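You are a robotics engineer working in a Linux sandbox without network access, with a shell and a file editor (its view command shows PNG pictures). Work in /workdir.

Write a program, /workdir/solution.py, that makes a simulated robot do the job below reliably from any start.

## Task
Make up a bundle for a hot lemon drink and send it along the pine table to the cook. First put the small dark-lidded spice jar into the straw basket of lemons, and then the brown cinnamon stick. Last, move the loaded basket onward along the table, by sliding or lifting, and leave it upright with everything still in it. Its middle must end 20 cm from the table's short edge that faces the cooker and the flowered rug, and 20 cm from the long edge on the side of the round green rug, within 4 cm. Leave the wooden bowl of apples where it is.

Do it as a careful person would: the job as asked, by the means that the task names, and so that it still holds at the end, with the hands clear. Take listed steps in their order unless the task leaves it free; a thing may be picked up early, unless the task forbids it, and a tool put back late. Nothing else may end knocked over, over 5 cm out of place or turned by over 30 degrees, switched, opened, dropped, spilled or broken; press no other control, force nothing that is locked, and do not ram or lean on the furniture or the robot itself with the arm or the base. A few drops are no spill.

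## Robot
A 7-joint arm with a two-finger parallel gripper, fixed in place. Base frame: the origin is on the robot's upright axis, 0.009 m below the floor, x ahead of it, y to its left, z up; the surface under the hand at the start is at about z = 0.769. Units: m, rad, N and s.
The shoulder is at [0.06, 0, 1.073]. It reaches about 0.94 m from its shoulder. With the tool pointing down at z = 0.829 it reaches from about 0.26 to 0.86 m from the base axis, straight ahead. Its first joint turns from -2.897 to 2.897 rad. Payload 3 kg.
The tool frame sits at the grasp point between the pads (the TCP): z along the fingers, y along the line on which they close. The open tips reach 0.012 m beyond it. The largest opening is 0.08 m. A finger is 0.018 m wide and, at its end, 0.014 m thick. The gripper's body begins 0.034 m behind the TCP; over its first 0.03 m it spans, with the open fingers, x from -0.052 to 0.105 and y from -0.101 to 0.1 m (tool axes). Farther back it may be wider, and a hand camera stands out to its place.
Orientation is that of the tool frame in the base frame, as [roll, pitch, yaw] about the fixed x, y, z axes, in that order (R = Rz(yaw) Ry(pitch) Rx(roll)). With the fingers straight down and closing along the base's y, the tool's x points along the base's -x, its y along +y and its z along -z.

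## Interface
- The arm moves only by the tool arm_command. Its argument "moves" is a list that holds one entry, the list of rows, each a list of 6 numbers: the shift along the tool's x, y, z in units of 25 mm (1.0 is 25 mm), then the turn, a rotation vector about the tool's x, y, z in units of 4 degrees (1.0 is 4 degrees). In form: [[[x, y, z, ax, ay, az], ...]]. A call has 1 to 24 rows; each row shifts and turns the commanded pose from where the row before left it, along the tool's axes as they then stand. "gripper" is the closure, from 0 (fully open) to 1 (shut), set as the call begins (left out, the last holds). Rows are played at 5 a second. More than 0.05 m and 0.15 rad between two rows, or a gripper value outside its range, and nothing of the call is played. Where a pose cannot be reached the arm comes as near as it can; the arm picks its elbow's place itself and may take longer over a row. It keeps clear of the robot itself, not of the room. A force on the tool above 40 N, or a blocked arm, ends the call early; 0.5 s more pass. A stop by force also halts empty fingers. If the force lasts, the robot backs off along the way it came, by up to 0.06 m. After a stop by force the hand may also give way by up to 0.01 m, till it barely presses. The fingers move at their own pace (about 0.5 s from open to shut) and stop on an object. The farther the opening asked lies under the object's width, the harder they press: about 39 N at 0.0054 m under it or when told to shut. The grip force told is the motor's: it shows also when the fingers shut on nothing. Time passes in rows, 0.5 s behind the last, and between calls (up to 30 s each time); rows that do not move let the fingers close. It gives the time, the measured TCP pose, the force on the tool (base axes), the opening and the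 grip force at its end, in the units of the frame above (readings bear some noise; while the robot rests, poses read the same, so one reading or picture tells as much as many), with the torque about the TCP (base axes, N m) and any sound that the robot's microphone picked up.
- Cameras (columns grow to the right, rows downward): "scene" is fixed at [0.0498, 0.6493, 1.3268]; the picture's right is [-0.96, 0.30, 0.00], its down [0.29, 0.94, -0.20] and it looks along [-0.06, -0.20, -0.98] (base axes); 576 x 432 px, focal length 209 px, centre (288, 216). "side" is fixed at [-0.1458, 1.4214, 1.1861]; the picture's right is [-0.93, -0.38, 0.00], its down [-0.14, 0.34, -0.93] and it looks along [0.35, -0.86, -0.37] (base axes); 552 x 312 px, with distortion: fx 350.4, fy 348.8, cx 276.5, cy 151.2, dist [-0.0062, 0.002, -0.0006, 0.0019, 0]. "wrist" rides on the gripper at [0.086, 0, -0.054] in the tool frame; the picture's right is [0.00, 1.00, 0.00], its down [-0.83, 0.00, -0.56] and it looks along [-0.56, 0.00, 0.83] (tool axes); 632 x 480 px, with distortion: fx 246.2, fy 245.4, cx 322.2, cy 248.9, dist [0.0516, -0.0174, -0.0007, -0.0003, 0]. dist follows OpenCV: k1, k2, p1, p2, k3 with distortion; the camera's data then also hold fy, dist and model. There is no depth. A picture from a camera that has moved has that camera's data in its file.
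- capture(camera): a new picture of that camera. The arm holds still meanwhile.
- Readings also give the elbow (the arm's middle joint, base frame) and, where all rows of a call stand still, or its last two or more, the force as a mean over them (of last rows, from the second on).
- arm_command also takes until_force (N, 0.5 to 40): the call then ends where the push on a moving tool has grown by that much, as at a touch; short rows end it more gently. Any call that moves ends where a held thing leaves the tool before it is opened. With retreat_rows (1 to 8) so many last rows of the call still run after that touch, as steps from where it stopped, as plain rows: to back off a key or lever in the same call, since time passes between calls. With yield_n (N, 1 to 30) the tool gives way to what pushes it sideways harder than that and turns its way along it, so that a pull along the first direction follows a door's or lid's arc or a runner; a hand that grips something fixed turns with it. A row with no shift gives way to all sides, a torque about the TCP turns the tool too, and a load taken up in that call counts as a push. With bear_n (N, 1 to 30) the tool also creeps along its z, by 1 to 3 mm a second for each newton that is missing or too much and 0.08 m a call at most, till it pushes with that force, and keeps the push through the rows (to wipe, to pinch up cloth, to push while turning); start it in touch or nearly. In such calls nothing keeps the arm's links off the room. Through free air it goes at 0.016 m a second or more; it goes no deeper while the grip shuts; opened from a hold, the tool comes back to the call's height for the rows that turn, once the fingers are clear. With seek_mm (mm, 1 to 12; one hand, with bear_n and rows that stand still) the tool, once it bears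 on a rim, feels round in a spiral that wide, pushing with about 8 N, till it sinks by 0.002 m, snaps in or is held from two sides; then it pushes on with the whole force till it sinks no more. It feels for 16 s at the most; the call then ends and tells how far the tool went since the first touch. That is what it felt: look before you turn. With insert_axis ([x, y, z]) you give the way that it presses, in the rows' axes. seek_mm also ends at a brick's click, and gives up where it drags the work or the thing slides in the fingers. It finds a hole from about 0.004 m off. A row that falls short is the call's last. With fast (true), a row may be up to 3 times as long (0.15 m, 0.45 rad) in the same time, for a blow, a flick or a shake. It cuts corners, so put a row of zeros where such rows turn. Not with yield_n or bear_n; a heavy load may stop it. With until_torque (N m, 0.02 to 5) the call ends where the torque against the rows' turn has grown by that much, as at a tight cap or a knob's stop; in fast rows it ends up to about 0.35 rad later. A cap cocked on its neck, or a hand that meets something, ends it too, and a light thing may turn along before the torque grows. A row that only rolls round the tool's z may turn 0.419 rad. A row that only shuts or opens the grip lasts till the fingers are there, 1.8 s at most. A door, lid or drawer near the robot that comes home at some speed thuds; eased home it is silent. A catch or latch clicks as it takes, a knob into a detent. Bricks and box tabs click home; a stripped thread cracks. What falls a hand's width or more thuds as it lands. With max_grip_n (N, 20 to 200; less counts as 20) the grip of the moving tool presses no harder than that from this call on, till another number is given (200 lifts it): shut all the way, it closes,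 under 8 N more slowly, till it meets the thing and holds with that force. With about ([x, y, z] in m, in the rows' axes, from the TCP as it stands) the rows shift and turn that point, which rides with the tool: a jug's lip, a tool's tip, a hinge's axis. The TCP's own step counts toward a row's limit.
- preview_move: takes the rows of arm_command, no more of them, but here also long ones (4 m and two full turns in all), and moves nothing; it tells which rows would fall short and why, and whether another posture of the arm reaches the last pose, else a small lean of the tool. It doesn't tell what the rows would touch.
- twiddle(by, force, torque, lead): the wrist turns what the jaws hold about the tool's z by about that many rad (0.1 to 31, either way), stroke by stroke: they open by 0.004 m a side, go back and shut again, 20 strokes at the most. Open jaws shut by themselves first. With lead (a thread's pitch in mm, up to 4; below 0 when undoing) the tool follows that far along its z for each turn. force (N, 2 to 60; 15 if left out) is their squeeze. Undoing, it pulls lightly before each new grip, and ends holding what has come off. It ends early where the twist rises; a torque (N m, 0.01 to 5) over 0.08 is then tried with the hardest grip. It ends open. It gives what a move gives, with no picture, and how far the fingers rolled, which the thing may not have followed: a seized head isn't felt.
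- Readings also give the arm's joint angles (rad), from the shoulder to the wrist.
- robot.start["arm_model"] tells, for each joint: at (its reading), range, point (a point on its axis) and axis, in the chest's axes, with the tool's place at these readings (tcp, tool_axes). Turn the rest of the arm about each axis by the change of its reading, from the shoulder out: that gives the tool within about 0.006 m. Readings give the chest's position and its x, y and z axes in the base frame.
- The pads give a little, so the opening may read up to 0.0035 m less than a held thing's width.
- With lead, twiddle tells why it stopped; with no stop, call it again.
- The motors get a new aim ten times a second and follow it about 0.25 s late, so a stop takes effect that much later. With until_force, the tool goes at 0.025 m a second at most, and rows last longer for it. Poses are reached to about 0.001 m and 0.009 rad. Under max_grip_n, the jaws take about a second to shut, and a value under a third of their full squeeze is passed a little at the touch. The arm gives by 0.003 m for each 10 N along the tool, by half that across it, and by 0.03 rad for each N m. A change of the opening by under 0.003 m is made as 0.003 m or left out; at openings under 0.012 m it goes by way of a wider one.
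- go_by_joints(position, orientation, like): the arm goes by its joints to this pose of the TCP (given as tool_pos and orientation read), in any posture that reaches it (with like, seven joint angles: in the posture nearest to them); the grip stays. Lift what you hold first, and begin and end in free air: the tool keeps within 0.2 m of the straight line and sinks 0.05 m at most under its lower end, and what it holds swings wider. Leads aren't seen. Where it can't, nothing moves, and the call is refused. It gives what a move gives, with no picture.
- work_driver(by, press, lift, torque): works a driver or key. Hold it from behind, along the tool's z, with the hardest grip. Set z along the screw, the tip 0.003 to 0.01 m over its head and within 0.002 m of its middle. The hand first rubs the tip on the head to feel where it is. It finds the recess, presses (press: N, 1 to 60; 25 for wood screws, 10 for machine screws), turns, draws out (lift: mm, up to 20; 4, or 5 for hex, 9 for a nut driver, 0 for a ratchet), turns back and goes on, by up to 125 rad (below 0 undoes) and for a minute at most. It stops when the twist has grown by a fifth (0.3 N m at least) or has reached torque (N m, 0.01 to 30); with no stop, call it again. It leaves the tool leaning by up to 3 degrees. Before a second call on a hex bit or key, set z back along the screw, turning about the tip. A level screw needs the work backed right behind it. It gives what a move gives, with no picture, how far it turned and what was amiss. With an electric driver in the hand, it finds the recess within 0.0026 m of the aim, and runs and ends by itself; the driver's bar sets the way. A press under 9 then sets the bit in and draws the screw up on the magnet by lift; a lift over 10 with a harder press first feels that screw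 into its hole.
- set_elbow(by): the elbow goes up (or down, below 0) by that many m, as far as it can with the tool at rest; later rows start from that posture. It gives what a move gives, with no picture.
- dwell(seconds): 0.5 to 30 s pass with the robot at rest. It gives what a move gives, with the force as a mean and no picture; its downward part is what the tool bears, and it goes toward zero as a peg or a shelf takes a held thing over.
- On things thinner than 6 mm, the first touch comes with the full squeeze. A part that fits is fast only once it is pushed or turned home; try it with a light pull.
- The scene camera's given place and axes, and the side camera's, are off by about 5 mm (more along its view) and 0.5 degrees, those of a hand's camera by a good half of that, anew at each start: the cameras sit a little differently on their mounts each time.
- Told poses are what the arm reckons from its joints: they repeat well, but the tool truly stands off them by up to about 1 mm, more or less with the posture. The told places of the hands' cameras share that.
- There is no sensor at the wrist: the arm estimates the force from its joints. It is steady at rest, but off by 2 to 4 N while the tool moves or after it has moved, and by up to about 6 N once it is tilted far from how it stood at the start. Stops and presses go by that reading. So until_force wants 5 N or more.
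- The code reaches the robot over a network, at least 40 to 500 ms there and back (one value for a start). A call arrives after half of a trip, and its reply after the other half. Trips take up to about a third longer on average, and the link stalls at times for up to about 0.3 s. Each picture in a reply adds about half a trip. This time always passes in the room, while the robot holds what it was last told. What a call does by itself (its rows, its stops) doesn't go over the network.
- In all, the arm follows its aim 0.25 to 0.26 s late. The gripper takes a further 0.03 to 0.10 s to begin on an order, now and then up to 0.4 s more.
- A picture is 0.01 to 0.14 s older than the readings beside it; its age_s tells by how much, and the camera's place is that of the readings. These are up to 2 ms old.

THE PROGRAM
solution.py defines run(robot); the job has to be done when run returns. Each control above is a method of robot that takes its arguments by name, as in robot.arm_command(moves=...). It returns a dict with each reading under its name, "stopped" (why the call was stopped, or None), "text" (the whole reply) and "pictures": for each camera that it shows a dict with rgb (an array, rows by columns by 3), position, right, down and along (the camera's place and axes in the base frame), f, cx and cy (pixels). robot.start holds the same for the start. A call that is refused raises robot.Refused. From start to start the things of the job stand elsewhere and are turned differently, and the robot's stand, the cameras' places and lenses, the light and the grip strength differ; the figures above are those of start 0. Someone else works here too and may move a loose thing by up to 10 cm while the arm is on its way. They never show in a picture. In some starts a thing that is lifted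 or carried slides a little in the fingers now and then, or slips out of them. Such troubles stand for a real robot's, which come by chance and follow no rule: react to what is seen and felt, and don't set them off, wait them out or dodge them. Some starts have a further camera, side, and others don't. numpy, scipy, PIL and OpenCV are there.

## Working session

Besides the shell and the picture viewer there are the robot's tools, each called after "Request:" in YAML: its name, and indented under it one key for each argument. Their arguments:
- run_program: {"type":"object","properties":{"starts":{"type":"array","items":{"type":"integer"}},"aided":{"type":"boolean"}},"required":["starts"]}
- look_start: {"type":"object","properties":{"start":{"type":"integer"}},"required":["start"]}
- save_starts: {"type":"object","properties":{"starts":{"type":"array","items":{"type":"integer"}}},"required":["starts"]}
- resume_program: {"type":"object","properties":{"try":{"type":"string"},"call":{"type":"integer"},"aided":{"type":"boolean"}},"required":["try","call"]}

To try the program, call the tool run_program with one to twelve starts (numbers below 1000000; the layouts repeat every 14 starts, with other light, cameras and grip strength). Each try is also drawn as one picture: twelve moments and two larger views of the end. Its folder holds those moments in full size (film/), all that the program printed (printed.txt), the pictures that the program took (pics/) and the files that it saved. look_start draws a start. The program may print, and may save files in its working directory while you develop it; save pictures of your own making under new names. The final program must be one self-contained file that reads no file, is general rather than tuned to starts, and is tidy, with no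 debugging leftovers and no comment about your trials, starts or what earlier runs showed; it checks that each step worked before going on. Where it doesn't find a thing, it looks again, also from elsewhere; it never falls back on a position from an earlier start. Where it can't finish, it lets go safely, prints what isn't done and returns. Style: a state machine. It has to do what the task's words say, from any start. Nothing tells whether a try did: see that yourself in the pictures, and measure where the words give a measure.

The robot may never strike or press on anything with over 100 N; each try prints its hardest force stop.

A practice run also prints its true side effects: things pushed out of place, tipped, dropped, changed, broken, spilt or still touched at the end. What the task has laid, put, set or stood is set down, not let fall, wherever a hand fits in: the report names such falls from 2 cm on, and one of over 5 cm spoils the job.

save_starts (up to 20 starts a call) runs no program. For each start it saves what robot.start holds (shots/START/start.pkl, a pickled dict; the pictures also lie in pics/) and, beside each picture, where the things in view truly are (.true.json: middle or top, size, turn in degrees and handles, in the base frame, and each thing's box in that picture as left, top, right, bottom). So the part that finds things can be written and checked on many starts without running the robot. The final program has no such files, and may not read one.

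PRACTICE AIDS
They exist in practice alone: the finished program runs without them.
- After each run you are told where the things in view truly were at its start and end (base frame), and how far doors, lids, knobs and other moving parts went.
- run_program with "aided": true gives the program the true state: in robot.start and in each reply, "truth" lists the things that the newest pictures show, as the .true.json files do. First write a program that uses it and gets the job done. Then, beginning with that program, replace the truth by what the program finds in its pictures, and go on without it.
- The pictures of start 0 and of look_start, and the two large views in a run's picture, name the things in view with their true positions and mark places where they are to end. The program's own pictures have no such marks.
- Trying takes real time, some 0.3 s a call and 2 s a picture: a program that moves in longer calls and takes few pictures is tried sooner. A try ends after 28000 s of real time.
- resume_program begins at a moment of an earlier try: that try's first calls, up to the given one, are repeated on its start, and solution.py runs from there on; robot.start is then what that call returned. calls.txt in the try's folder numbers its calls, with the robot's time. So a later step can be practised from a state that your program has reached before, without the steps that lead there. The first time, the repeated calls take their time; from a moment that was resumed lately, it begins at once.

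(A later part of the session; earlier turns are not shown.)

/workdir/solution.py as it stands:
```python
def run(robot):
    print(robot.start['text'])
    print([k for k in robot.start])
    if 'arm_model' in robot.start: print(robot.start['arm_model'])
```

```bash
cd /workdir && wc -l src/*.py && cat dev/build.sh && cat src/00_head.py src/10_geometry.py src/12_bodies.py src/15_hand.py
```

```text
   69 src/00_head.py
   66 src/10_geometry.py
   56 src/12_bodies.py
   89 src/15_hand.py
  163 src/20_view.py
  159 src/30_table.py
   62 src/40_jar.py
   87 src/45_basket.py
  104 src/50_stick.py
  156 src/60_plans.py
  103 src/70_arm.py
  372 src/80_job.py
 1486 total
#!/bin/bash
cd /workdir
if [ "$1" = final ]; then cat src/*.py | grep -v 'DEBUG\.append' > solution.py; else cat src/*.py dev/trace.py $@ > solution.py; fi
python -c "import ast;exec(open('solution.py').read())" && wc -l solution.py
"""Put the spice jar and the cinnamon stick into the lemon basket, then slide it to the cook.

The program is a state machine (class Job). Things are measured with the wrist camera,
looked at again before each touch, and checked after each step. Units: m, rad, N.
"""

import contextlib
import itertools
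from collections import Counter
from dataclasses import dataclass, field, replace
from enum import Enum, auto

import cv2
import numpy as np
from scipy import ndimage
from scipy.spatial.transform import Rotation

# The task.
GOAL_INSET = 0.20
GOAL_TOLERANCE = 0.04

# Rough sizes of the things; heights count from the table top.
BASKET_RADIUS = 0.12
RIM_HEIGHT = 0.047
RIM_WIDTH = 0.014
BASKET_FLOOR = 0.005
LEMON_MIDDLE = 0.033
LEMON_TOP = 0.063
BOWL_RADIUS = 0.135
BOWL_RIM = 0.088
BOWL_TOP = 0.105
JAR_RADIUS = 0.022
JAR_LENGTH = 0.085
LID_RADIUS = 0.0205
LID_DEPTH = 0.015
STICK_RADIUS = 0.006
STICK_LENGTHS = (0.070, 0.096)

# The robot.
SHOULDER = np.array([0.06, 0.0, 1.073])
FULL_OPENING = 0.08
TIP = 0.0123
PADS_MIDDLE = np.array([0.0026, 0.0, 0.0025])
PADS_APART = 0.088
PAD_GREY = 72

# How the work is done; heights are those of the grasp point over the table top.
SURVEY_Z = 1.25
FAR_LOOK = 0.36
CLOSE_LOOK = 0.20
TRAVEL_HEIGHT = 0.16
JAR_GRIP = 0.018
STICK_GRIP = 0.014
STICK_HEIGHT = 0.014
STICK_RELEASE = 0.018
RIM_OPENING = 0.028
RIM_LEAN = np.radians(18)
TOUCH_FORCE = 7
SOFT_GRIP = 20
FIRM_GRIP = 200

# Lengths of a row of motion, which lasts 0.2 s.
BRISK = 0.045
STEADY = 0.025
SLOW = 0.014
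GUARDED = 0.005
CREEPING = 0.002


# ------------------------------------------------------------------ geometry

UP = np.array([0.0, 0.0, 1.0])


def unit(angle):
    return np.stack([np.cos(angle), np.sin(angle)], axis=-1)


CIRCLE = unit(np.linspace(0, 2 * np.pi, 48, endpoint=False))


def left_of(vector):
    return np.array([-vector[1], vector[0]])


def heading(vector):
    return float(np.arctan2(vector[1], vector[0]))


def wrap(angle, period=2 * np.pi):
    return (angle + period / 2) % period - period / 2


def length(vectors):
    return np.linalg.norm(vectors, axis=-1)


def at(xy, z):
    """Points with the given x, y and height."""
    xy = np.asarray(xy, float)[..., :2]
    return np.concatenate([xy, np.broadcast_to(z, xy.shape[:-1])[..., None]], axis=-1)


def outside(first, second):
    """The distance from a body, given the distances beyond two of its faces; below 0 within."""
    corner = np.hypot(np.maximum(first, 0), np.maximum(second, 0))
    return corner + np.minimum(np.maximum(first, second), 0)


def blur(image, sigma):
    return cv2.GaussianBlur(np.asarray(image, np.float32), (0, 0), sigma)


def masked_blur(image, valid, sigma):
    return blur(image * valid, sigma) / np.maximum(blur(valid, sigma), 1e-3)


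class Grid:
    """A square raster on a level plane; its first index runs along `angle`."""

    def __init__(self, centre, half, step, angle=0.0):
        self.centre, self.step = np.array(centre[:2], float), step
        self.middle = int(round(half / step))
        self.axes = np.array([unit(angle), left_of(unit(angle))])
        self.xy = self.point(np.moveaxis(np.indices((2 * self.middle + 1,) * 2), 0, -1))

    def point(self, index):
        return self.centre + (np.asarray(index) - self.middle) * self.step @ self.axes

    def read(self, values, xy):
        index = (xy - self.centre) @ self.axes.T / self.step + self.middle
        flat = ndimage.map_coordinates(values, index.reshape(-1, 2).T, order=1, mode="nearest")
        return flat.reshape(index.shape[:-1])


@dataclass
class Rod:
    """A cylinder: the stick, or the jar with its axis toward the lid."""

    middle: np.ndarray
    axis: np.ndarray
    span: float
    radius: float

    @property
    def centre(self):
        return self.middle[:2]

    @property
    def tilt(self):
        return float(np.arccos(np.clip(self.axis[2], -1, 1)))

    def from_end(self, distance):
        return self.middle + (self.span / 2 - distance) * self.axis

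    def reversed(self):
        return replace(self, axis=-self.axis)

    def corners(self, grow=0.0):
        first = at(left_of(unit(heading(self.axis))), 0)
        ring = (self.radius + grow) * CIRCLE @ [first, np.cross(self.axis, first)]
        return np.concatenate([self.from_end(-grow) + ring, self.from_end(self.span + grow) + ring])

    def distance(self, points):
        along = (points - self.middle) @ self.axis
        aside = length(points - self.middle - along[..., None] * self.axis)
        return outside(abs(along) - self.span / 2, aside - self.radius)


@dataclass
class Dish:
    """A round vessel on the table at height z, taken as solid up to the top of its load."""

    centre: np.ndarray
    z: float
    radius: float
    foot: float
    rim: float
    top: float

    def corners(self, grow=0.0):
        rings = ((self.foot, 0), (self.radius, self.rim), (0.75 * self.radius, self.top))
        return np.concatenate([at(self.centre + (radius + grow) * CIRCLE, self.z + height)
                               for radius, height in rings])

    def distance(self, points):
        height, aside = points[..., 2] - self.z, length(points[..., :2] - self.centre)
        return np.minimum(outside(height - self.rim, aside - self.radius),
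                          outside(height - self.top, aside - 0.75 * self.radius))


# ------------------------------------------------------------------ the hand


def bearing(xy):
    """The direction in which the arm reaches out to a point."""
    return heading(xy[:2] - SHOULDER[:2])


@dataclass
class Pose:
    """A pose of the tool. Fingers down, its camera looks toward `yaw`; `lean` then tips it."""

    position: np.ndarray
    yaw: float
    lean: np.ndarray = field(default_factory=lambda: np.zeros(2))

    @classmethod
    def from_reading(cls, reading):
        matrix = Rotation.from_euler("xyz", reading["orientation"]).as_matrix()
        back = -matrix[:, 2]
        lean = unit(heading(back)) * np.arctan2(length(back[:2]), back[2])
        upright = Rotation.from_rotvec(-at(left_of(lean), 0)).apply(matrix[:, 0])
        return cls(np.array(reading["tool_pos"], float), heading(-upright), lean)

    @property
    def matrix(self):
        turn = Rotation.from_rotvec(at(left_of(self.lean), 0)) * Rotation.from_rotvec(self.yaw * UP)
        return turn.as_matrix() * [-1, 1, -1]

    @property
    def twist(self):
        """The wrist's turn from the middle of its range."""
        return wrap(self.yaw - bearing(self.position) - np.pi / 4)

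    def place(self, points):
        """Points given in the tool's axes, in the base frame."""
        return self.position + np.asarray(points) @ self.matrix.T

    def shifted(self, by):
        return Pose(self.position + by, self.yaw, self.lean)

    def at_height(self, z):
        return Pose(at(self.position, z), self.yaw, self.lean)

    def backed(self, distance):
        return self.shifted(-distance * self.matrix[:, 2])

    def turn_to(self, other):
        """The change of yaw on the way to another pose that keeps the wrist within its range."""
        return other.twist - self.twist + wrap(bearing(other.position) - bearing(self.position))

    def toward(self, other, share):
        return Pose(self.position + share * (other.position - self.position),
                    self.yaw + share * self.turn_to(other),
                    self.lean + share * (other.lean - self.lean))

    def in_reach(self):
        """A quick estimate from the arm's lengths and the wrist's range."""
        wrist = self.place([0, 0, -0.207]) - SHOULDER
        axial = wrist @ self.matrix[:, 2]
        stretch = np.hypot(axial, np.sqrt(max(wrist @ wrist - axial**2, 0)) - 0.088)
        return stretch < 0.708 and length(wrist[:2]) > 0.22 and abs(self.twist) < 2.6


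def box(xs, ys, zs):
    """Points that fill a box, some 12 mm apart."""
    ticks = [np.linspace(a, b, 2 + int(abs(b - a) / 0.012)) for a, b in (xs, ys, zs)]
    return np.array(list(itertools.product(*ticks)))


def finger(side, opening, grow=0.0):
    """Points on one finger, in the tool's axes."""
    inner, half = opening / 2 - grow, 0.009 + grow
    return np.array([[x, side * (inner + share * (thick + 2 * grow)), z]
                     for z, thick in ((TIP + grow, 0.014), (0.0, 0.015), (-0.012, 0.018),
                                      (-0.024, 0.026), (-0.04, 0.027))
                     for x in (-half, 0, half) for share in (0, 0.5, 1)])


PALM = box((-0.021, 0.021), (-0.101, 0.101), (-0.055, -0.036))
HAND = np.concatenate([
    PALM,
    box((-0.031, 0.031), (-0.103, 0.103), (-0.1, -0.06)),
    box((-0.054, -0.03), (-0.02, 0.02), (-0.1, -0.055)),
    box((0.068, 0.107), (-0.018, 0.018), (-0.08, -0.04)),
    box((-0.045, 0.045), (-0.07, 0.07), (-0.13, -0.11)),
])
```

```bash
cd /workdir && cat src/60_plans.py src/70_arm.py
```

```text
# ------------------------------------------------------------------ plans


def clearance(pose, opening, bodies):
    """How near the hand comes to the bodies on the last of its way into a pose."""
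    parts = np.concatenate([HAND, finger(-1, opening), finger(1, opening)])
    points = np.concatenate([pose.backed(back).place(parts) for back in (0, 0.04, 0.08)])
    return min(body.distance(points).min() for body in bodies)


def ranked(options, bodies):
    """Of (cost, pose, opening), the grasps that are in reach and clear of the bodies, best first."""
    rated = [(clearance(pose, opening, bodies), cost, pose, opening)
             for cost, pose, opening in options if pose.in_reach()]
    rated.sort(key=lambda each: each[1] - min(each[0], 0.012))
    return [(pose, opening) for gap, _, pose, opening in rated if gap > 0.004]


def open_spot(table, bodies):
    """A handy place on the table, as far as may be from its edges and from the bodies."""
    spots = table.grid(0.02).xy.reshape(-1, 2)
    spots = spots[abs(length(spots - SHOULDER[:2]) - 0.53) < 0.09]
    gaps = [body.distance(at(spots, table.z + 0.02)) for body in bodies]
    return spots[np.min([1.3 * table.margin(spots), *gaps], axis=0).argmax()]


def route(start, goal, table, bowl, width):
    """Points that lead to the goal, `width` clear of the bowl and on the robot's side of it."""
    keep = min(bowl.radius + width, length(goal - bowl.centre))
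    side = -np.sign((goal - start) @ table.along)
    points = [start]
    while length(goal - points[-1]) > STEADY and len(points) < 80:
        point = points[-1] + 0.98 * STEADY * unit(heading(goal - points[-1]))
        if length(point - bowl.centre) < keep:
            angle = heading(points[-1] - bowl.centre) + 0.98 * side * STEADY / keep
            point = bowl.centre + keep * unit(angle)
        points.append(point)
    return points[1:] + [goal]


def jar_grasps(jar, table):
    """Grasps of the standing jar, from above."""
    position = at(jar.centre, table.z + JAR_LENGTH - JAR_GRIP)
    return [(0.002 * abs(turn) + cost, Pose(position, bearing(position) + turn), opening)
            for turn in np.radians(np.arange(-90, 181, 15))
            for cost, opening in ((0.0, FULL_OPENING), (0.004, 0.064))]


def fallen_jar_grasps(jar):
    """Grasps across the fallen jar. The more the hand leans to the lid, the better."""
    yaw = heading(jar.axis)
    leaning = Pose(jar.from_end(0.02), yaw, min(jar.tilt, np.radians(50)) * unit(yaw))
    level = [Pose(jar.middle + 0.004 * UP, yaw + turn) for turn in (0, np.pi)]
    return [(cost - 0.2 * opening, pose, opening) for opening in (0.076, 0.06)
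            for cost, pose in zip((0.0, 0.02, 0.02), [leaning, *level])]


def stick_grasps(stick, table):
    """Grasps near an end, with the rest of the stick ahead. Shutting lines up a skew one."""
    options = []
    for rod, skew in itertools.product((stick, stick.reversed()), (0, 0.3, -0.3, 0.6, -0.6)):
        point = rod.from_end(STICK_GRIP + 0.005 * abs(skew))
        pose = Pose(point + (STICK_HEIGHT - STICK_RADIUS) * UP, heading(-rod.axis) + skew)
        cost = 0.012 * abs(skew) + 0.0005 * abs(pose.twist) + 0.002 * (table.margin(point[:2]) < 0.02)
        options.append((cost, pose, 0.036 + 0.02 * abs(skew)))
    return options


def drag_poses(rod, outward):
    """Poses that put the shut fingertips on a lying thing, leaning toward open space."""
    return [(0.004 * abs(lean - 0.4) + 0.004 * abs(turn),
             Pose(rod.middle + rod.radius * UP, outward + turn + flip,
                  lean * unit(outward + turn)).backed(TIP).shifted(0.009 * np.sin(lean) * UP), 0.0)
            for lean in (0.2, 0.4, 0.6, 0.8) for turn in (0, 0.4, -0.4)
            for flip in ((0, np.pi) if lean < 0.5 else (0,))]


def stick_berths(basket, bowl, span):
    """The roomiest poses that lay the stick on the basket's floor, and the room that each has."""
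    ahead = np.linspace(0.003 - STICK_GRIP, span - STICK_GRIP - 0.003, 12)
    shape = np.array([[x, 0, STICK_RADIUS] for x in ahead]
                     + [[x, y, 0] for x in (-0.009, 0, 0.009) for y in (-0.021, 0.021)])
    spots = Grid(basket.centre, basket.foot, 0.002).xy.reshape(-1, 2)
    spots = spots[np.argsort(-basket.room(spots))[:1500]]
    z = basket.z + BASKET_FLOOR + STICK_HEIGHT
    poses, rooms = [], []
    for yaw in np.radians(np.arange(0, 360, 4)):
        outline = shape[:, :2] @ [unit(yaw), left_of(unit(yaw))]
        room = (basket.room(spots[:, None] + outline) - shape[:, 2]).min(axis=1)
        best = Pose(at(spots[room.argmax()], z), yaw)
        if best.in_reach() and clearance(best, STICK_RELEASE, [bowl]) > 0.015:
            order = np.argsort(-room)[:250]
            poses += [Pose(at(spots[i], z), yaw) for i in order]
            rooms += list(room[order])
    order = np.argsort(rooms)[::-1][:6000]
    return [poses[i] for i in order], np.array(rooms)[order]


def gaps_to_jar(poses, span, places):
    """Per berth and place of the standing jar, the gap from the jar to the stick or the hand."""
    offsets = places - np.array([pose.position[:2] for pose in poses])[:, None]
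    ways = unit(np.array([pose.yaw for pose in poses]))[:, None]
    ahead = (offsets * ways).sum(axis=-1)
    aside = length(offsets - ahead[..., None] * ways)
    blocks = ((-STICK_GRIP, span - STICK_GRIP, STICK_RADIUS), (-0.028, 0.028, 0.103),
              (-0.107, 0.053, 0.02))
    return np.min([outside(np.maximum(back - ahead, ahead - front), aside - half)
                   for back, front, half in blocks], axis=0) - JAR_RADIUS


def plan_jar(basket, bowl, span):
    """Where to stand the jar so that the stick fits in too, and the least gap that this leaves."""
    places = Grid(basket.centre, basket.foot, 0.002).xy.reshape(-1, 2)
    room = basket.room(places) - JAR_RADIUS
    order = np.argsort(-room)[:max(1, min(500, (room > 0.002).sum()))]
    poses, rooms = stick_berths(basket, bowl, span)
    gaps = np.minimum(gaps_to_jar(poses, span, places[order]), rooms[:, None]).max(axis=0)
    gaps = np.minimum(gaps, room[order])
    return places[order][gaps.argmax()], gaps.max()


def plan_stick(basket, bowl, span, jar):
    """The pose that lays the stick beside the jar. A lemon may be brushed, the jar may not."""
    poses, rooms = stick_berths(basket, bowl, span)
    places = np.array([jar.from_end(back)[:2] for back in np.linspace(0.01, jar.span - 0.01, 5)])
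    gaps = gaps_to_jar(poses, span, places).min(axis=1)
    DEBUG.append(np.minimum(rooms, np.minimum(gaps, 5 * gaps - 0.012)).max())
    return poses[np.minimum(rooms, np.minimum(gaps, 5 * gaps - 0.012)).argmax()]


def spreading_poses(basket):
    """Poses for the shut fingers between two lemons, the widest gap first."""
    ways = CIRCLE[np.argsort(-basket.room(basket.centre + 0.62 * basket.radius * CIRCLE))]
    return [Pose(at(basket.centre + 0.69 * basket.radius * way, basket.z + LEMON_MIDDLE),
                 heading(-way)) for way in ways
            if basket.from_lemons(basket.centre + 0.69 * basket.radius * way) > 0.008]


def rim_grips(basket, bowl, jar, path):
    """Grips on the rim between two lemons, each with the poses that it can slide through."""
    rated = []
    for way, side in itertools.product(CIRCLE, (-1, 1)):
        pose = Pose(at(basket.centre + (basket.radius - 0.006) * way, basket.z + RIM_HEIGHT - 0.003),
                    heading(way) + side * np.pi / 2, RIM_LEAN * way)
        room = basket.from_lemons(basket.centre + (basket.radius - 0.04) * way)
        if room < 0.006 or not pose.in_reach() or clearance(pose, RIM_OPENING, [bowl, jar]) < 0.006:
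            continue
        slide = list(itertools.takewhile(
            lambda each: each.in_reach() and bowl.distance(each.place(HAND)).min() > 0.012,
            (pose.shifted(at(point - basket.centre, 0)) for point in path)))
        if slide:
            worth = len(slide) / len(path) + 100 * min(room, 0.014) + 5 * room - 0.02 * abs(pose.twist)
            rated.append((worth, pose, slide))
    return [each[1:] for each in sorted(rated, key=lambda each: -each[0])]


# ------------------------------------------------------------------ the arm


class Mishap(Exception):
    """A step went wrong; the job takes stock and goes on."""


class Stuck(Exception):
    """The job can't be finished."""


class Arm:
    """Moves, grips and pictures. `load` holds the corners of a held thing in the tool's axes."""

    def __init__(self, robot):
        self.robot, self.reading = robot, robot.start
        self.mount = Mount()
        self.load, self.least_opening = [], None

    @property
    def pose(self):
        return Pose.from_reading(self.reading)

    @property
    def opening(self):
        return self.reading["opening"]

    def shot(self):
        return self.robot.capture(camera="wrist")["pictures"]["wrist"], self.pose, self.opening

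    def view(self):
        return View(*self.shot(), self.mount, self.load)

    def rows(self, goals, step, turn=0.13):
        poses = [self.pose]
        for goal in goals:
            start = poses[-1]
            angle = abs(start.turn_to(goal)) + length(goal.lean - start.lean)
            count = 1 + int(max(length(goal.position - start.position) / step, angle / turn))
            poses += [start.toward(goal, (i + 1) / count) for i in range(count)]
        return [np.concatenate([
            (after.position - before.position) @ before.matrix / 0.025,
            Rotation.from_matrix(before.matrix.T @ after.matrix).as_rotvec() / np.radians(4),
        ]).tolist() for before, after in zip(poses, poses[1:])]

    def reaches(self, goals):
        """Whether the robot itself expects to get through these poses."""
        try:
            reply = self.robot.preview_move(moves=[self.rows(goals, 0.15, 0.6)])
        except self.robot.Refused:
            return False
        return "every row is in reach" in reply["text"]

    def command(self, rows, **options):
        """Play rows. True if a touch that was asked for ended them."""
        self.reading = self.robot.arm_command(moves=[rows], **options)
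        stopped = self.reading["stopped"] or ""
        if self.least_opening and ("left the tool" in stopped or self.opening < self.least_opening):
            self.load, self.least_opening = [], None
            raise Mishap("the thing slipped out of the fingers")
        if stopped and "as was asked" not in stopped:
            raise Mishap(stopped)
        return bool(stopped)

    def follow(self, goals, step=BRISK, **options):
        """Go through the poses. True if a touch that was asked for came first."""
        rows = self.rows(goals, step)
        for first in range(0, len(rows), 24):
            if self.command(rows[first:first + 24], **options):
                return True
        pose, goal = self.pose, goals[-1]
        if length(goal.position - pose.position) > 0.012 or abs(pose.turn_to(goal)) > 0.1:
            raise Mishap("the arm fell short of its aim")
        return False

    def feel(self, goal, step=GUARDED):
        """Go gently to a pose. True if something stops the hand twice in the same place."""
        touched = None
        for _ in range(4):
            if touched:
                self.follow([touched.backed(0.004)])
            if not self.follow([goal], CREEPING if touched else step, until_force=TOUCH_FORCE):
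                return False
            if touched and length(touched.position - self.pose.position) < 0.002:
                break
            touched = self.pose
        return True

    def open(self, opening=FULL_OPENING):
        self.load, self.least_opening = [], None
        self.command([[0.0] * 6], gripper=float(np.clip(1 - opening / FULL_OPENING, 0, 1)))

    def shut(self, force, widths, thing=None):
        """Grip, and make sure that something of the expected width is between the fingers."""
        before = self.opening
        self.command([[0.0] * 6] * 2, gripper=1.0, max_grip_n=force)
        if not widths[0] < self.opening < widths[1]:
            self.open(before)
            raise Mishap("the fingers didn't shut on the thing")
        self.least_opening = 0.5 * self.opening
        self.load = [(thing.corners() - self.pose.position) @ self.pose.matrix] if thing else []
```

```bash
cd /workdir && cat src/80_job.py; cat dev/trace.py; cat dev/sub.py
```

```text
# ------------------------------------------------------------------ the job


class State(Enum):
    SURVEY = auto()
    FEEL_TABLE = auto()
    TAKE_STOCK = auto()
    MAKE_ROOM = auto()
    FIND_JAR = auto()
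    STAND_JAR_UP = auto()
    TAKE_JAR = auto()
    STOW_JAR = auto()
    FIND_STICK = auto()
    TAKE_STICK = auto()
    STOW_STICK = auto()
    SLIDE_BASKET = auto()
    DONE = auto()


class Job:
    """The state machine. Each state has a method of its name, which returns the next state."""

    VISITS = {State.SURVEY: 3, State.TAKE_STOCK: 30}
    USUAL_VISITS = 12

    def __init__(self, robot):
        self.arm = Arm(robot)
        self.visits = Counter()
        self.table = self.goal = self.bowl = self.basket = self.jar = self.stick = None
        self.table_felt = False
        self.views = []

    def run(self):
        state = State.SURVEY
        try:
            while state is not State.DONE:
                state = self.step(state)
        except Stuck as reason:
            self.let_go()
            print(f"Stopped, as {reason}. Not done: {'; '.join(self.undone())}.")
        else:
            print("The jar and the stick are in the basket, which stands "
                  f"{100 * self.off_goal():.1f} cm from the cook's place.")

    def step(self, state):
        self.visits[state] += 1
        if self.visits[state] > self.VISITS.get(state, self.USUAL_VISITS):
            raise Stuck(f"{state.name} was tried too often")
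        try:
            return getattr(self, state.name.lower())()
        except (Mishap, self.arm.robot.Refused) as mishap:
            print(f"{state.name}: {mishap}.")
            self.let_go()
            return State.TAKE_STOCK if self.table_felt else state

    def undone(self):
        steps = [f"putting the {name} into the basket"
                 for name, thing in (("jar", self.jar), ("stick", self.stick))
                 if not (self.basket and self.basket.holds(thing))]
        if not self.basket or self.off_goal() > GOAL_TOLERANCE:
            steps.append("moving the basket to the cook")
        return steps or ["the last check"]

    # States.

    def survey(self):
        """Find the table, the cook's end of it, and roughly what stands on it."""
        turn = (0.0, 0.9, -0.9)[self.visits[State.SURVEY] - 1] or bearing(self.arm.pose.position)
        self.arm.open()
        shots = []
        for yaw in np.clip(turn, -1.2, 1.2) + np.array([0.45, 0, -0.45]):
            self.arm.follow([Pose(at(SHOULDER[:2] + 0.42 * unit(yaw), SURVEY_Z), yaw)])
            shots.append(self.arm.shot())
        self.arm.mount = find_mount([View(*shot, Mount()) for shot in shots])
        views = [View(*shot, self.arm.mount) for shot in shots]
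        table = find_table(views)
        if table is None:
            raise Mishap("the table doesn't show")

        for station, turn in ((-0.4, -1.2), (-0.4, 0), (-0.13, 0), (0.13, 0), (0.4, 0), (0.4, 1.2)):
            self.arm.follow([Pose(at(table.point(0.05, station), SURVEY_Z), table.angle + turn)])
            views.append(self.arm.view())
        table = find_table(views)
        if table is None or None in table.ends:
            raise Mishap("the table's edges don't show")
        self.table, self.goal = table, find_goal(views, table)
        if self.goal is None:
            raise Mishap("the two rugs don't show")

        middle = table.point(0.35, np.mean(table.ends))
        self.bowl = self.spot_bowl(views) or self.locate("bowl", middle)
        self.basket = self.spot_basket(views) or self.locate("basket", middle)
        self.jar = self.spot_jar(views) or self.locate("jar", middle)
        self.stick = self.spot_stick(views[4:8]) or self.locate("stick", middle)
        return State.FEEL_TABLE

    def feel_table(self):
        """Touch the top lightly in an open place, to know its height exactly."""
        spot = open_spot(self.table, [self.bowl, self.basket, self.jar, self.stick])
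        pose = Pose(at(spot, self.table.z + TIP), bearing(spot))
        self.travel(pose.backed(0.1), 0.02)
        self.arm.feel(pose.backed(0.012))
        touched = self.arm.feel(pose.backed(-0.015), CREEPING)
        z = self.arm.pose.position[2] - TIP
        if not touched or abs(z - self.table.z) > 0.011:
            raise Mishap("the table isn't felt where it was seen")
        self.table.z = self.bowl.z = z
        self.table_felt = True
        return State.TAKE_STOCK

    def take_stock(self):
        """Look into the basket and pick the first step that isn't done."""
        self.basket = self.locate("basket", self.basket.centre)
        jar = self.spot_jar(self.views)
        if not self.basket.holds(jar):
            tight = plan_jar(self.basket, self.bowl, self.stick.span)[1] < 0.002
            return State.MAKE_ROOM if tight and self.visits[State.MAKE_ROOM] < 2 else State.FIND_JAR
        self.jar = jar
        stick = self.spot_stick(self.views)
        if not self.basket.holds(stick):
            return State.FIND_STICK
        self.stick = stick
        return self.after_loading()

    def make_room(self):
        """Ease two lemons apart, so that both things can be set down on the basket's floor."""
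        pose, _ = self.reachable([(pose, 0.0) for pose in spreading_poses(self.basket)
                                  if clearance(pose, 0.045, [self.bowl, self.jar]) > 0.005])
        if pose is None:
            return State.FIND_JAR
        self.travel(pose.backed(0.06), 0.0)
        if self.basket_stays():
            self.arm.feel(pose)
            self.arm.open(0.028 + 0.008 * self.visits[State.MAKE_ROOM])
            self.arm.open(self.arm.opening - 0.008)
        return State.TAKE_STOCK

    def find_jar(self):
        self.jar = self.locate("jar", self.jar.centre)
        if self.basket.holds(self.jar):
            return State.FIND_STICK
        return State.TAKE_JAR if self.jar.tilt < 0.35 else State.STAND_JAR_UP

    def stand_jar_up(self):
        """Set the fallen jar on its foot in an open place, or at least lay it handily there."""
        pose, opening = self.reachable(ranked(fallen_jar_grasps(self.jar), [self.bowl, self.basket]))
        if pose is None:
            self.drag_out(self.jar)
            return State.FIND_JAR
        if not self.grasp_jar(pose, opening):
            return State.FIND_JAR
        spot = open_spot(self.table, [self.bowl, self.basket, self.stick])
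        if length(pose.lean) > 0:
            lean = (length(pose.lean) - self.jar.tilt) * unit(bearing(spot))
            rest = Pose(at(spot, self.table.z + JAR_LENGTH - 0.02), bearing(spot), lean)
        else:
            yaw = bearing(spot) + np.pi / 2 + pose.yaw - heading(self.jar.axis)
            rest = Pose(at(spot, self.table.z + JAR_RADIUS + 0.004), yaw)
        self.carry(rest.shifted(0.04 * UP))
        self.jar.middle = rest.position
        self.set_down(rest, 0.02)
        self.arm.open()
        self.arm.follow([self.arm.pose.backed(0.06)], SLOW)
        return State.FIND_JAR

    def take_jar(self):
        grasps = ranked(jar_grasps(self.jar, self.table), [self.bowl])
        pose, opening = self.reachable(grasps)
        if pose is None:
            raise Mishap("the hand can't get at the jar")
        return State.STOW_JAR if self.grasp_jar(pose, opening) else State.FIND_JAR

    def stow_jar(self):
        spot, _ = plan_jar(self.basket, self.bowl, self.stick.span)
        pose = Pose(at(spot, self.table.z + BASKET_FLOOR + JAR_LENGTH - JAR_GRIP), bearing(spot))
        return State.TAKE_STOCK if self.stow(pose, 0.058) else State.STOW_JAR

    def find_stick(self):
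        self.stick = self.locate("stick", self.stick.centre)
        return self.after_loading() if self.basket.holds(self.stick) else State.TAKE_STICK

    def take_stick(self):
        grasps = ranked(stick_grasps(self.stick, self.table), [self.bowl, self.basket, self.jar])
        pose, opening = self.reachable(grasps)
        if pose is None:
            self.drag_out(self.stick)
            return State.FIND_STICK
        self.travel(pose.backed(0.03), opening)
        if not stick_stays(self.arm.view(), self.table, self.stick):
            return State.FIND_STICK
        self.arm.feel(pose)
        if not stick_stays(self.arm.view(), self.table, self.stick):
            return State.FIND_STICK
        self.arm.shut(SOFT_GRIP, (0.007, 0.018), self.stick)
        return State.STOW_STICK

    def stow_stick(self):
        pose = plan_stick(self.basket, self.bowl, self.stick.span, self.jar)
        return State.TAKE_STOCK if self.stow(pose, STICK_RELEASE) else State.STOW_STICK

    def slide_basket(self):
        """Pinch the rim and slide the basket round the bowl, as far as this grip allows."""
        self.bowl = self.locate("bowl", self.bowl.centre, FAR_LOOK)
        path = route(self.basket.centre, self.goal, self.table, self.bowl, self.basket.radius + 0.015)
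        for pose, slide in rim_grips(self.basket, self.bowl, self.jar, path)[:12]:
            if self.arm.reaches(self.way_to(pose) + slide[::-8][::-1]):
                break
        else:
            raise Mishap("no place on the rim is free and in reach")
        self.travel(pose.backed(0.06), RIM_OPENING)
        if not self.basket_stays():
            return State.TAKE_STOCK
        if self.arm.feel(pose) and length(self.arm.pose.position - pose.position) > 0.008:
            raise Mishap("the fingers don't get down over the rim")
        self.arm.shut(FIRM_GRIP, (0.003, 0.02))
        offset = self.arm.pose.position - pose.position + 0.002 * UP
        self.arm.follow([each.shifted(offset) for each in slide], SLOW)
        self.basket.centre = path[len(slide) - 1]
        self.arm.open(RIM_OPENING)
        self.arm.follow([self.arm.pose.backed(0.07)], SLOW)
        return State.TAKE_STOCK

    # Looking.

    def spot_bowl(self, views):
        return find_bowl(views, self.table)

    def spot_basket(self, views):
        return find_basket(views, self.table, self.spot_jar(views))

    def spot_jar(self, views):
        return find_jar(views, self.table)

    def spot_stick(self, views):
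        return find_stick(views, self.table, self.basket, [self.bowl, self.jar])

    def look_at(self, spot, height):
        """Two views of a place, from side by side."""
        yaw, z = bearing(spot), self.table.z + height
        farthest = 0.075 + np.sqrt(0.705**2 - (z + 0.207 - SHOULDER[2]) ** 2)
        distance = np.clip(length(spot - SHOULDER[:2]) - 0.1 * height, 0.29, farthest)
        views = []
        for side in (-1, 1):
            xy = SHOULDER[:2] + distance * unit(yaw) + side * 0.18 * height * left_of(unit(yaw))
            self.travel(Pose(at(xy, z), yaw), None if self.arm.load else FULL_OPENING)
            views.append(self.arm.view())
        return views

    def locate(self, name, spot, close=CLOSE_LOOK):
        """Measure a thing from right above. If it doesn't show, look around and along the table."""
        stations = np.linspace(self.table.ends[0] + 0.2, self.table.ends[1] - 0.2, 4)
        lookouts = [(spot, FAR_LOOK)] + [(spot + 0.12 * way, close) for way in CIRCLE[::12]]
        lookouts += [(self.table.point(inset, station), FAR_LOOK)
                     for inset in (0.08, 0.4) for station in stations]
        height = close
        for _ in range(24):
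            self.views = self.look_at(spot, height)
            thing = getattr(self, f"spot_{name}")(self.views)
            if thing and height == close and length(thing.centre - spot) < 0.04:
                return thing
            if not thing and not lookouts:
                break
            spot, height = (thing.centre, close) if thing else lookouts.pop(0)
        setattr(self, name, None)
        raise Stuck(f"the {name} is nowhere to be seen")

    def basket_stays(self):
        seen = find_basket([self.arm.view()], self.table)
        return seen is not None and length(seen.centre - self.basket.centre) < 0.018

    def off_goal(self):
        return length(self.basket.centre - self.goal)

    def after_loading(self):
        """Aim well inside the tolerance, but don't fuss over the basket for ever."""
        share = 0.35 if self.visits[State.SLIDE_BASKET] < 4 else 0.65
        return State.DONE if self.off_goal() < share * GOAL_TOLERANCE else State.SLIDE_BASKET

    # Moving.

    def way_to(self, goal):
        """Up, across over everything on the table, and down."""
        z = self.table.z + TRAVEL_HEIGHT
        return [pose.at_height(z) for pose in (self.arm.pose, goal)
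                if pose.position[2] < z - 0.005] + [goal]

    def travel(self, goal, opening=None):
        """Go to a pose; the fingers take their opening once they are above everything."""
        if self.arm.pose.position[2] < self.table.z + TRAVEL_HEIGHT - 0.005:
            self.arm.follow([self.arm.pose.at_height(self.table.z + TRAVEL_HEIGHT)], STEADY)
        if opening is not None and abs(opening - self.arm.opening) > 0.003:
            self.arm.open(opening)
        self.arm.follow(self.way_to(goal))

    def reachable(self, grasps):
        """The first of these poses and openings that the arm can get to, or two Nones."""
        return next(((pose, opening) for pose, opening in grasps[:12]
                     if self.arm.reaches(self.way_to(pose.backed(0.04)) + [pose])), (None, None))

    def carry(self, goal):
        """Lift the held thing, away from the table's edge, and take it round the bowl."""
        here, z = self.arm.pose, self.table.z + TRAVEL_HEIGHT
        inward = max(0.08 - self.table.inset(here.position[:2]), 0) * self.table.across
        start = here.shifted(at(inward, 0)).at_height(z)
        self.arm.follow([here.shifted(0.01 * UP), start], SLOW)
        path = route(start.position[:2], goal.position[:2], self.table, self.bowl, 0.06)
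        self.arm.follow([replace(start.toward(goal, (i + 1) / len(path)), position=at(point, z))
                         for i, point in enumerate(path)] + [goal], STEADY)

    def set_down(self, pose, doubt=0.006):
        """Lower the held thing till it rests. Returns how far above the pose that is."""
        if not self.arm.feel(pose.shifted(doubt * UP)):
            self.arm.feel(pose.shifted(-doubt * UP), CREEPING)
        return self.arm.pose.position[2] - pose.position[2]

    def grasp_jar(self, pose, opening):
        """Grip the jar, unless it turns out to have moved."""
        self.travel(pose.backed(0.05), opening)
        if not jar_stays(self.arm.view(), self.table, self.jar, 0.006):
            return False
        if self.arm.feel(pose) and length(self.arm.pose.position - pose.position) > 0.008:
            raise Mishap("the fingers don't get down beside the jar")
        self.arm.shut(FIRM_GRIP, (0.036, 0.052), self.jar)
        return True

    def stow(self, pose, opening):
        """Set the held thing down in the basket. False, and still holding, if it needs a new plan."""
        self.carry(pose.shifted(0.09 * UP))
        patience = 0.02 + 0.005 * (self.visits[State.STOW_JAR] + self.visits[State.STOW_STICK])
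        if self.basket_stays() and self.set_down(pose) < patience:
            self.arm.open(opening)
            self.arm.follow([pose.shifted(0.09 * UP)], SLOW)
            return True
        self.basket = self.locate("basket", self.basket.centre)
        self.jar = self.spot_jar(self.views) or self.jar
        return False

    def drag_out(self, rod):
        """With the fingertips on a thing that lies too near a vessel to be gripped, draw it away."""
        vessels = [self.bowl, self.basket]
        spots = rod.centre + 0.07 * CIRCLE
        gaps = [length(spots - each.centre) - each.radius for each in vessels]
        spot = spots[np.min([self.table.margin(spots), *gaps], axis=0).argmax()]
        pose, _ = self.reachable(ranked(drag_poses(rod, heading(spot - rod.centre)), vessels))
        if pose is None:
            raise Mishap("the hand can't get at the thing")
        self.travel(pose.backed(0.08), 0.0)
        self.arm.feel(pose.shifted(0.008 * UP))
        self.set_down(pose)
        self.arm.follow([self.arm.pose.shifted(at(spot - rod.centre, 0))], GUARDED)
        rod.middle = at(spot, rod.middle[2])

    def let_go(self):
        """Set a carried thing down in an open place, open the fingers and lift the hand clear."""
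        if not self.table_felt:
            return
        with contextlib.suppress(Mishap, self.arm.robot.Refused):
            if self.arm.load:
                things = (self.bowl, self.basket, self.jar, self.stick)
                spot = open_spot(self.table, [thing for thing in things if thing])
                hang = max(self.arm.load[0][:, 2].max(), TIP)
                rest = Pose(at(spot, self.table.z + hang), bearing(spot))
                self.carry(rest.shifted(0.04 * UP))
                self.set_down(rest, 0.02)
        with contextlib.suppress(Mishap, self.arm.robot.Refused):
            if self.arm.least_opening:
                self.arm.open(self.arm.opening + 0.016)
            self.arm.follow([self.arm.pose.backed(0.05)], SLOW)


def run(robot):
    Job(robot).run()


# ---- development tracing
import builtins, json, time, traceback
DEBUG=[]; _LOG=[]; _T={}
np.set_printoptions(precision=4,suppress=True,linewidth=220)
def log(*a):
    with open('out.txt','a') as f: builtins.print(*a,file=f)
def print(*a): log('PRINT',*a); builtins.print(*a)
def _s(x):
    if isinstance(x,Rod): return 'Rod(%s h%.0f t%.0f L%.3f)'%(x.middle,np.degrees(heading(x.axis)),np.degrees(x.tilt),x.span)
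    if isinstance(x,Dish): return 'Dish(%s r%.3f)'%(x.centre,x.radius)
    if isinstance(x,Pose): return 'Pose(%s y%.0f tw%.0f l%.0f)'%(x.position,np.degrees(x.yaw),np.degrees(x.twist),np.degrees(length(x.lean)))
    if isinstance(x,(list,tuple)): return '['+', '.join(_s(y) for y in x[:6])+']'
    if isinstance(x,(float,np.floating)): return '%.4g'%x
    return str(x)
def _trace(f,name):
    def g(*a,**k):
        DEBUG.clear(); t=time.process_time(); r=f(*a,**k); log('   ',name,_s(r),_s(DEBUG) if DEBUG else '','%.1fs'%(time.process_time()-t)); return r
    return g
for _n in 'find_mount find_table find_goal find_bowl find_basket find_jar find_stick jar_stays stick_stays plan_jar plan_stick open_spot'.split(): globals()[_n]=_trace(globals()[_n],_n)
for _c,_n in ((Job,'reachable'),(Job,'set_down'),(Arm,'reaches')): setattr(_c,_n,_trace(getattr(_c,_n),_n))
_step=Job.step
def _st(self,state):
    log('STATE',state.name,self.arm.reading['time_s']); return _step(self,state)
Job.step=_st
class _Spy:
    def __init__(s,r): s.r=r; s.start=r.start; s.Refused=r.Refused; s.last=r.start; s.n=0
    def arm_command(s,**k):
        r=s.last=s.r.arm_command(**k); s.n+=1
        log('      #%d'%s.n,len(k['moves'][0]),{a:b for a,b in k.items() if a!='moves'} or '',_s(Pose.from_reading(r)),'F',r['force'],'o',r['opening'],r['grasp_force'],r['stopped'] or '',r.get('sound') or ''); return r
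    def preview_move(s,**k):
        s.n+=1; r=s.r.preview_move(**k)
        if 'every row' not in r['text']: log('      preview',r['text'][:300].replace('\n',' '))
        return r
    def capture(s,**k):
        r=s.r.capture(**k); s.n+=1; seen=r.get('truth') or []
        _LOG.append(dict(label=str(len(_LOG)),truth=seen,seen=seen,opening=s.last['opening'],p=s.last['tool_pos'],o=s.last['orientation'])); json.dump(_LOG,open('log.json','w'))
        log('      #%d PIC'%s.n,len(_LOG)-1,[(t['name'][:4],t['centre'],t['yaw'],t['tilt']) for t in seen if t['name'][:4] in('clov','stra','cinn')] or ''); return r
_run=run
def run(robot):
    try: _run(_Spy(robot))
    except Exception: log(traceback.format_exc()); raise
def sub(f,*pairs):
    f='/workdir/src/'+f if '/' not in f else f
    s=open(f).read()
    for a,b in zip(pairs[::2],pairs[1::2]):
        assert a in s,(f,a)
        s=s.replace(a,b)
    open(f,'w').write(s)
```

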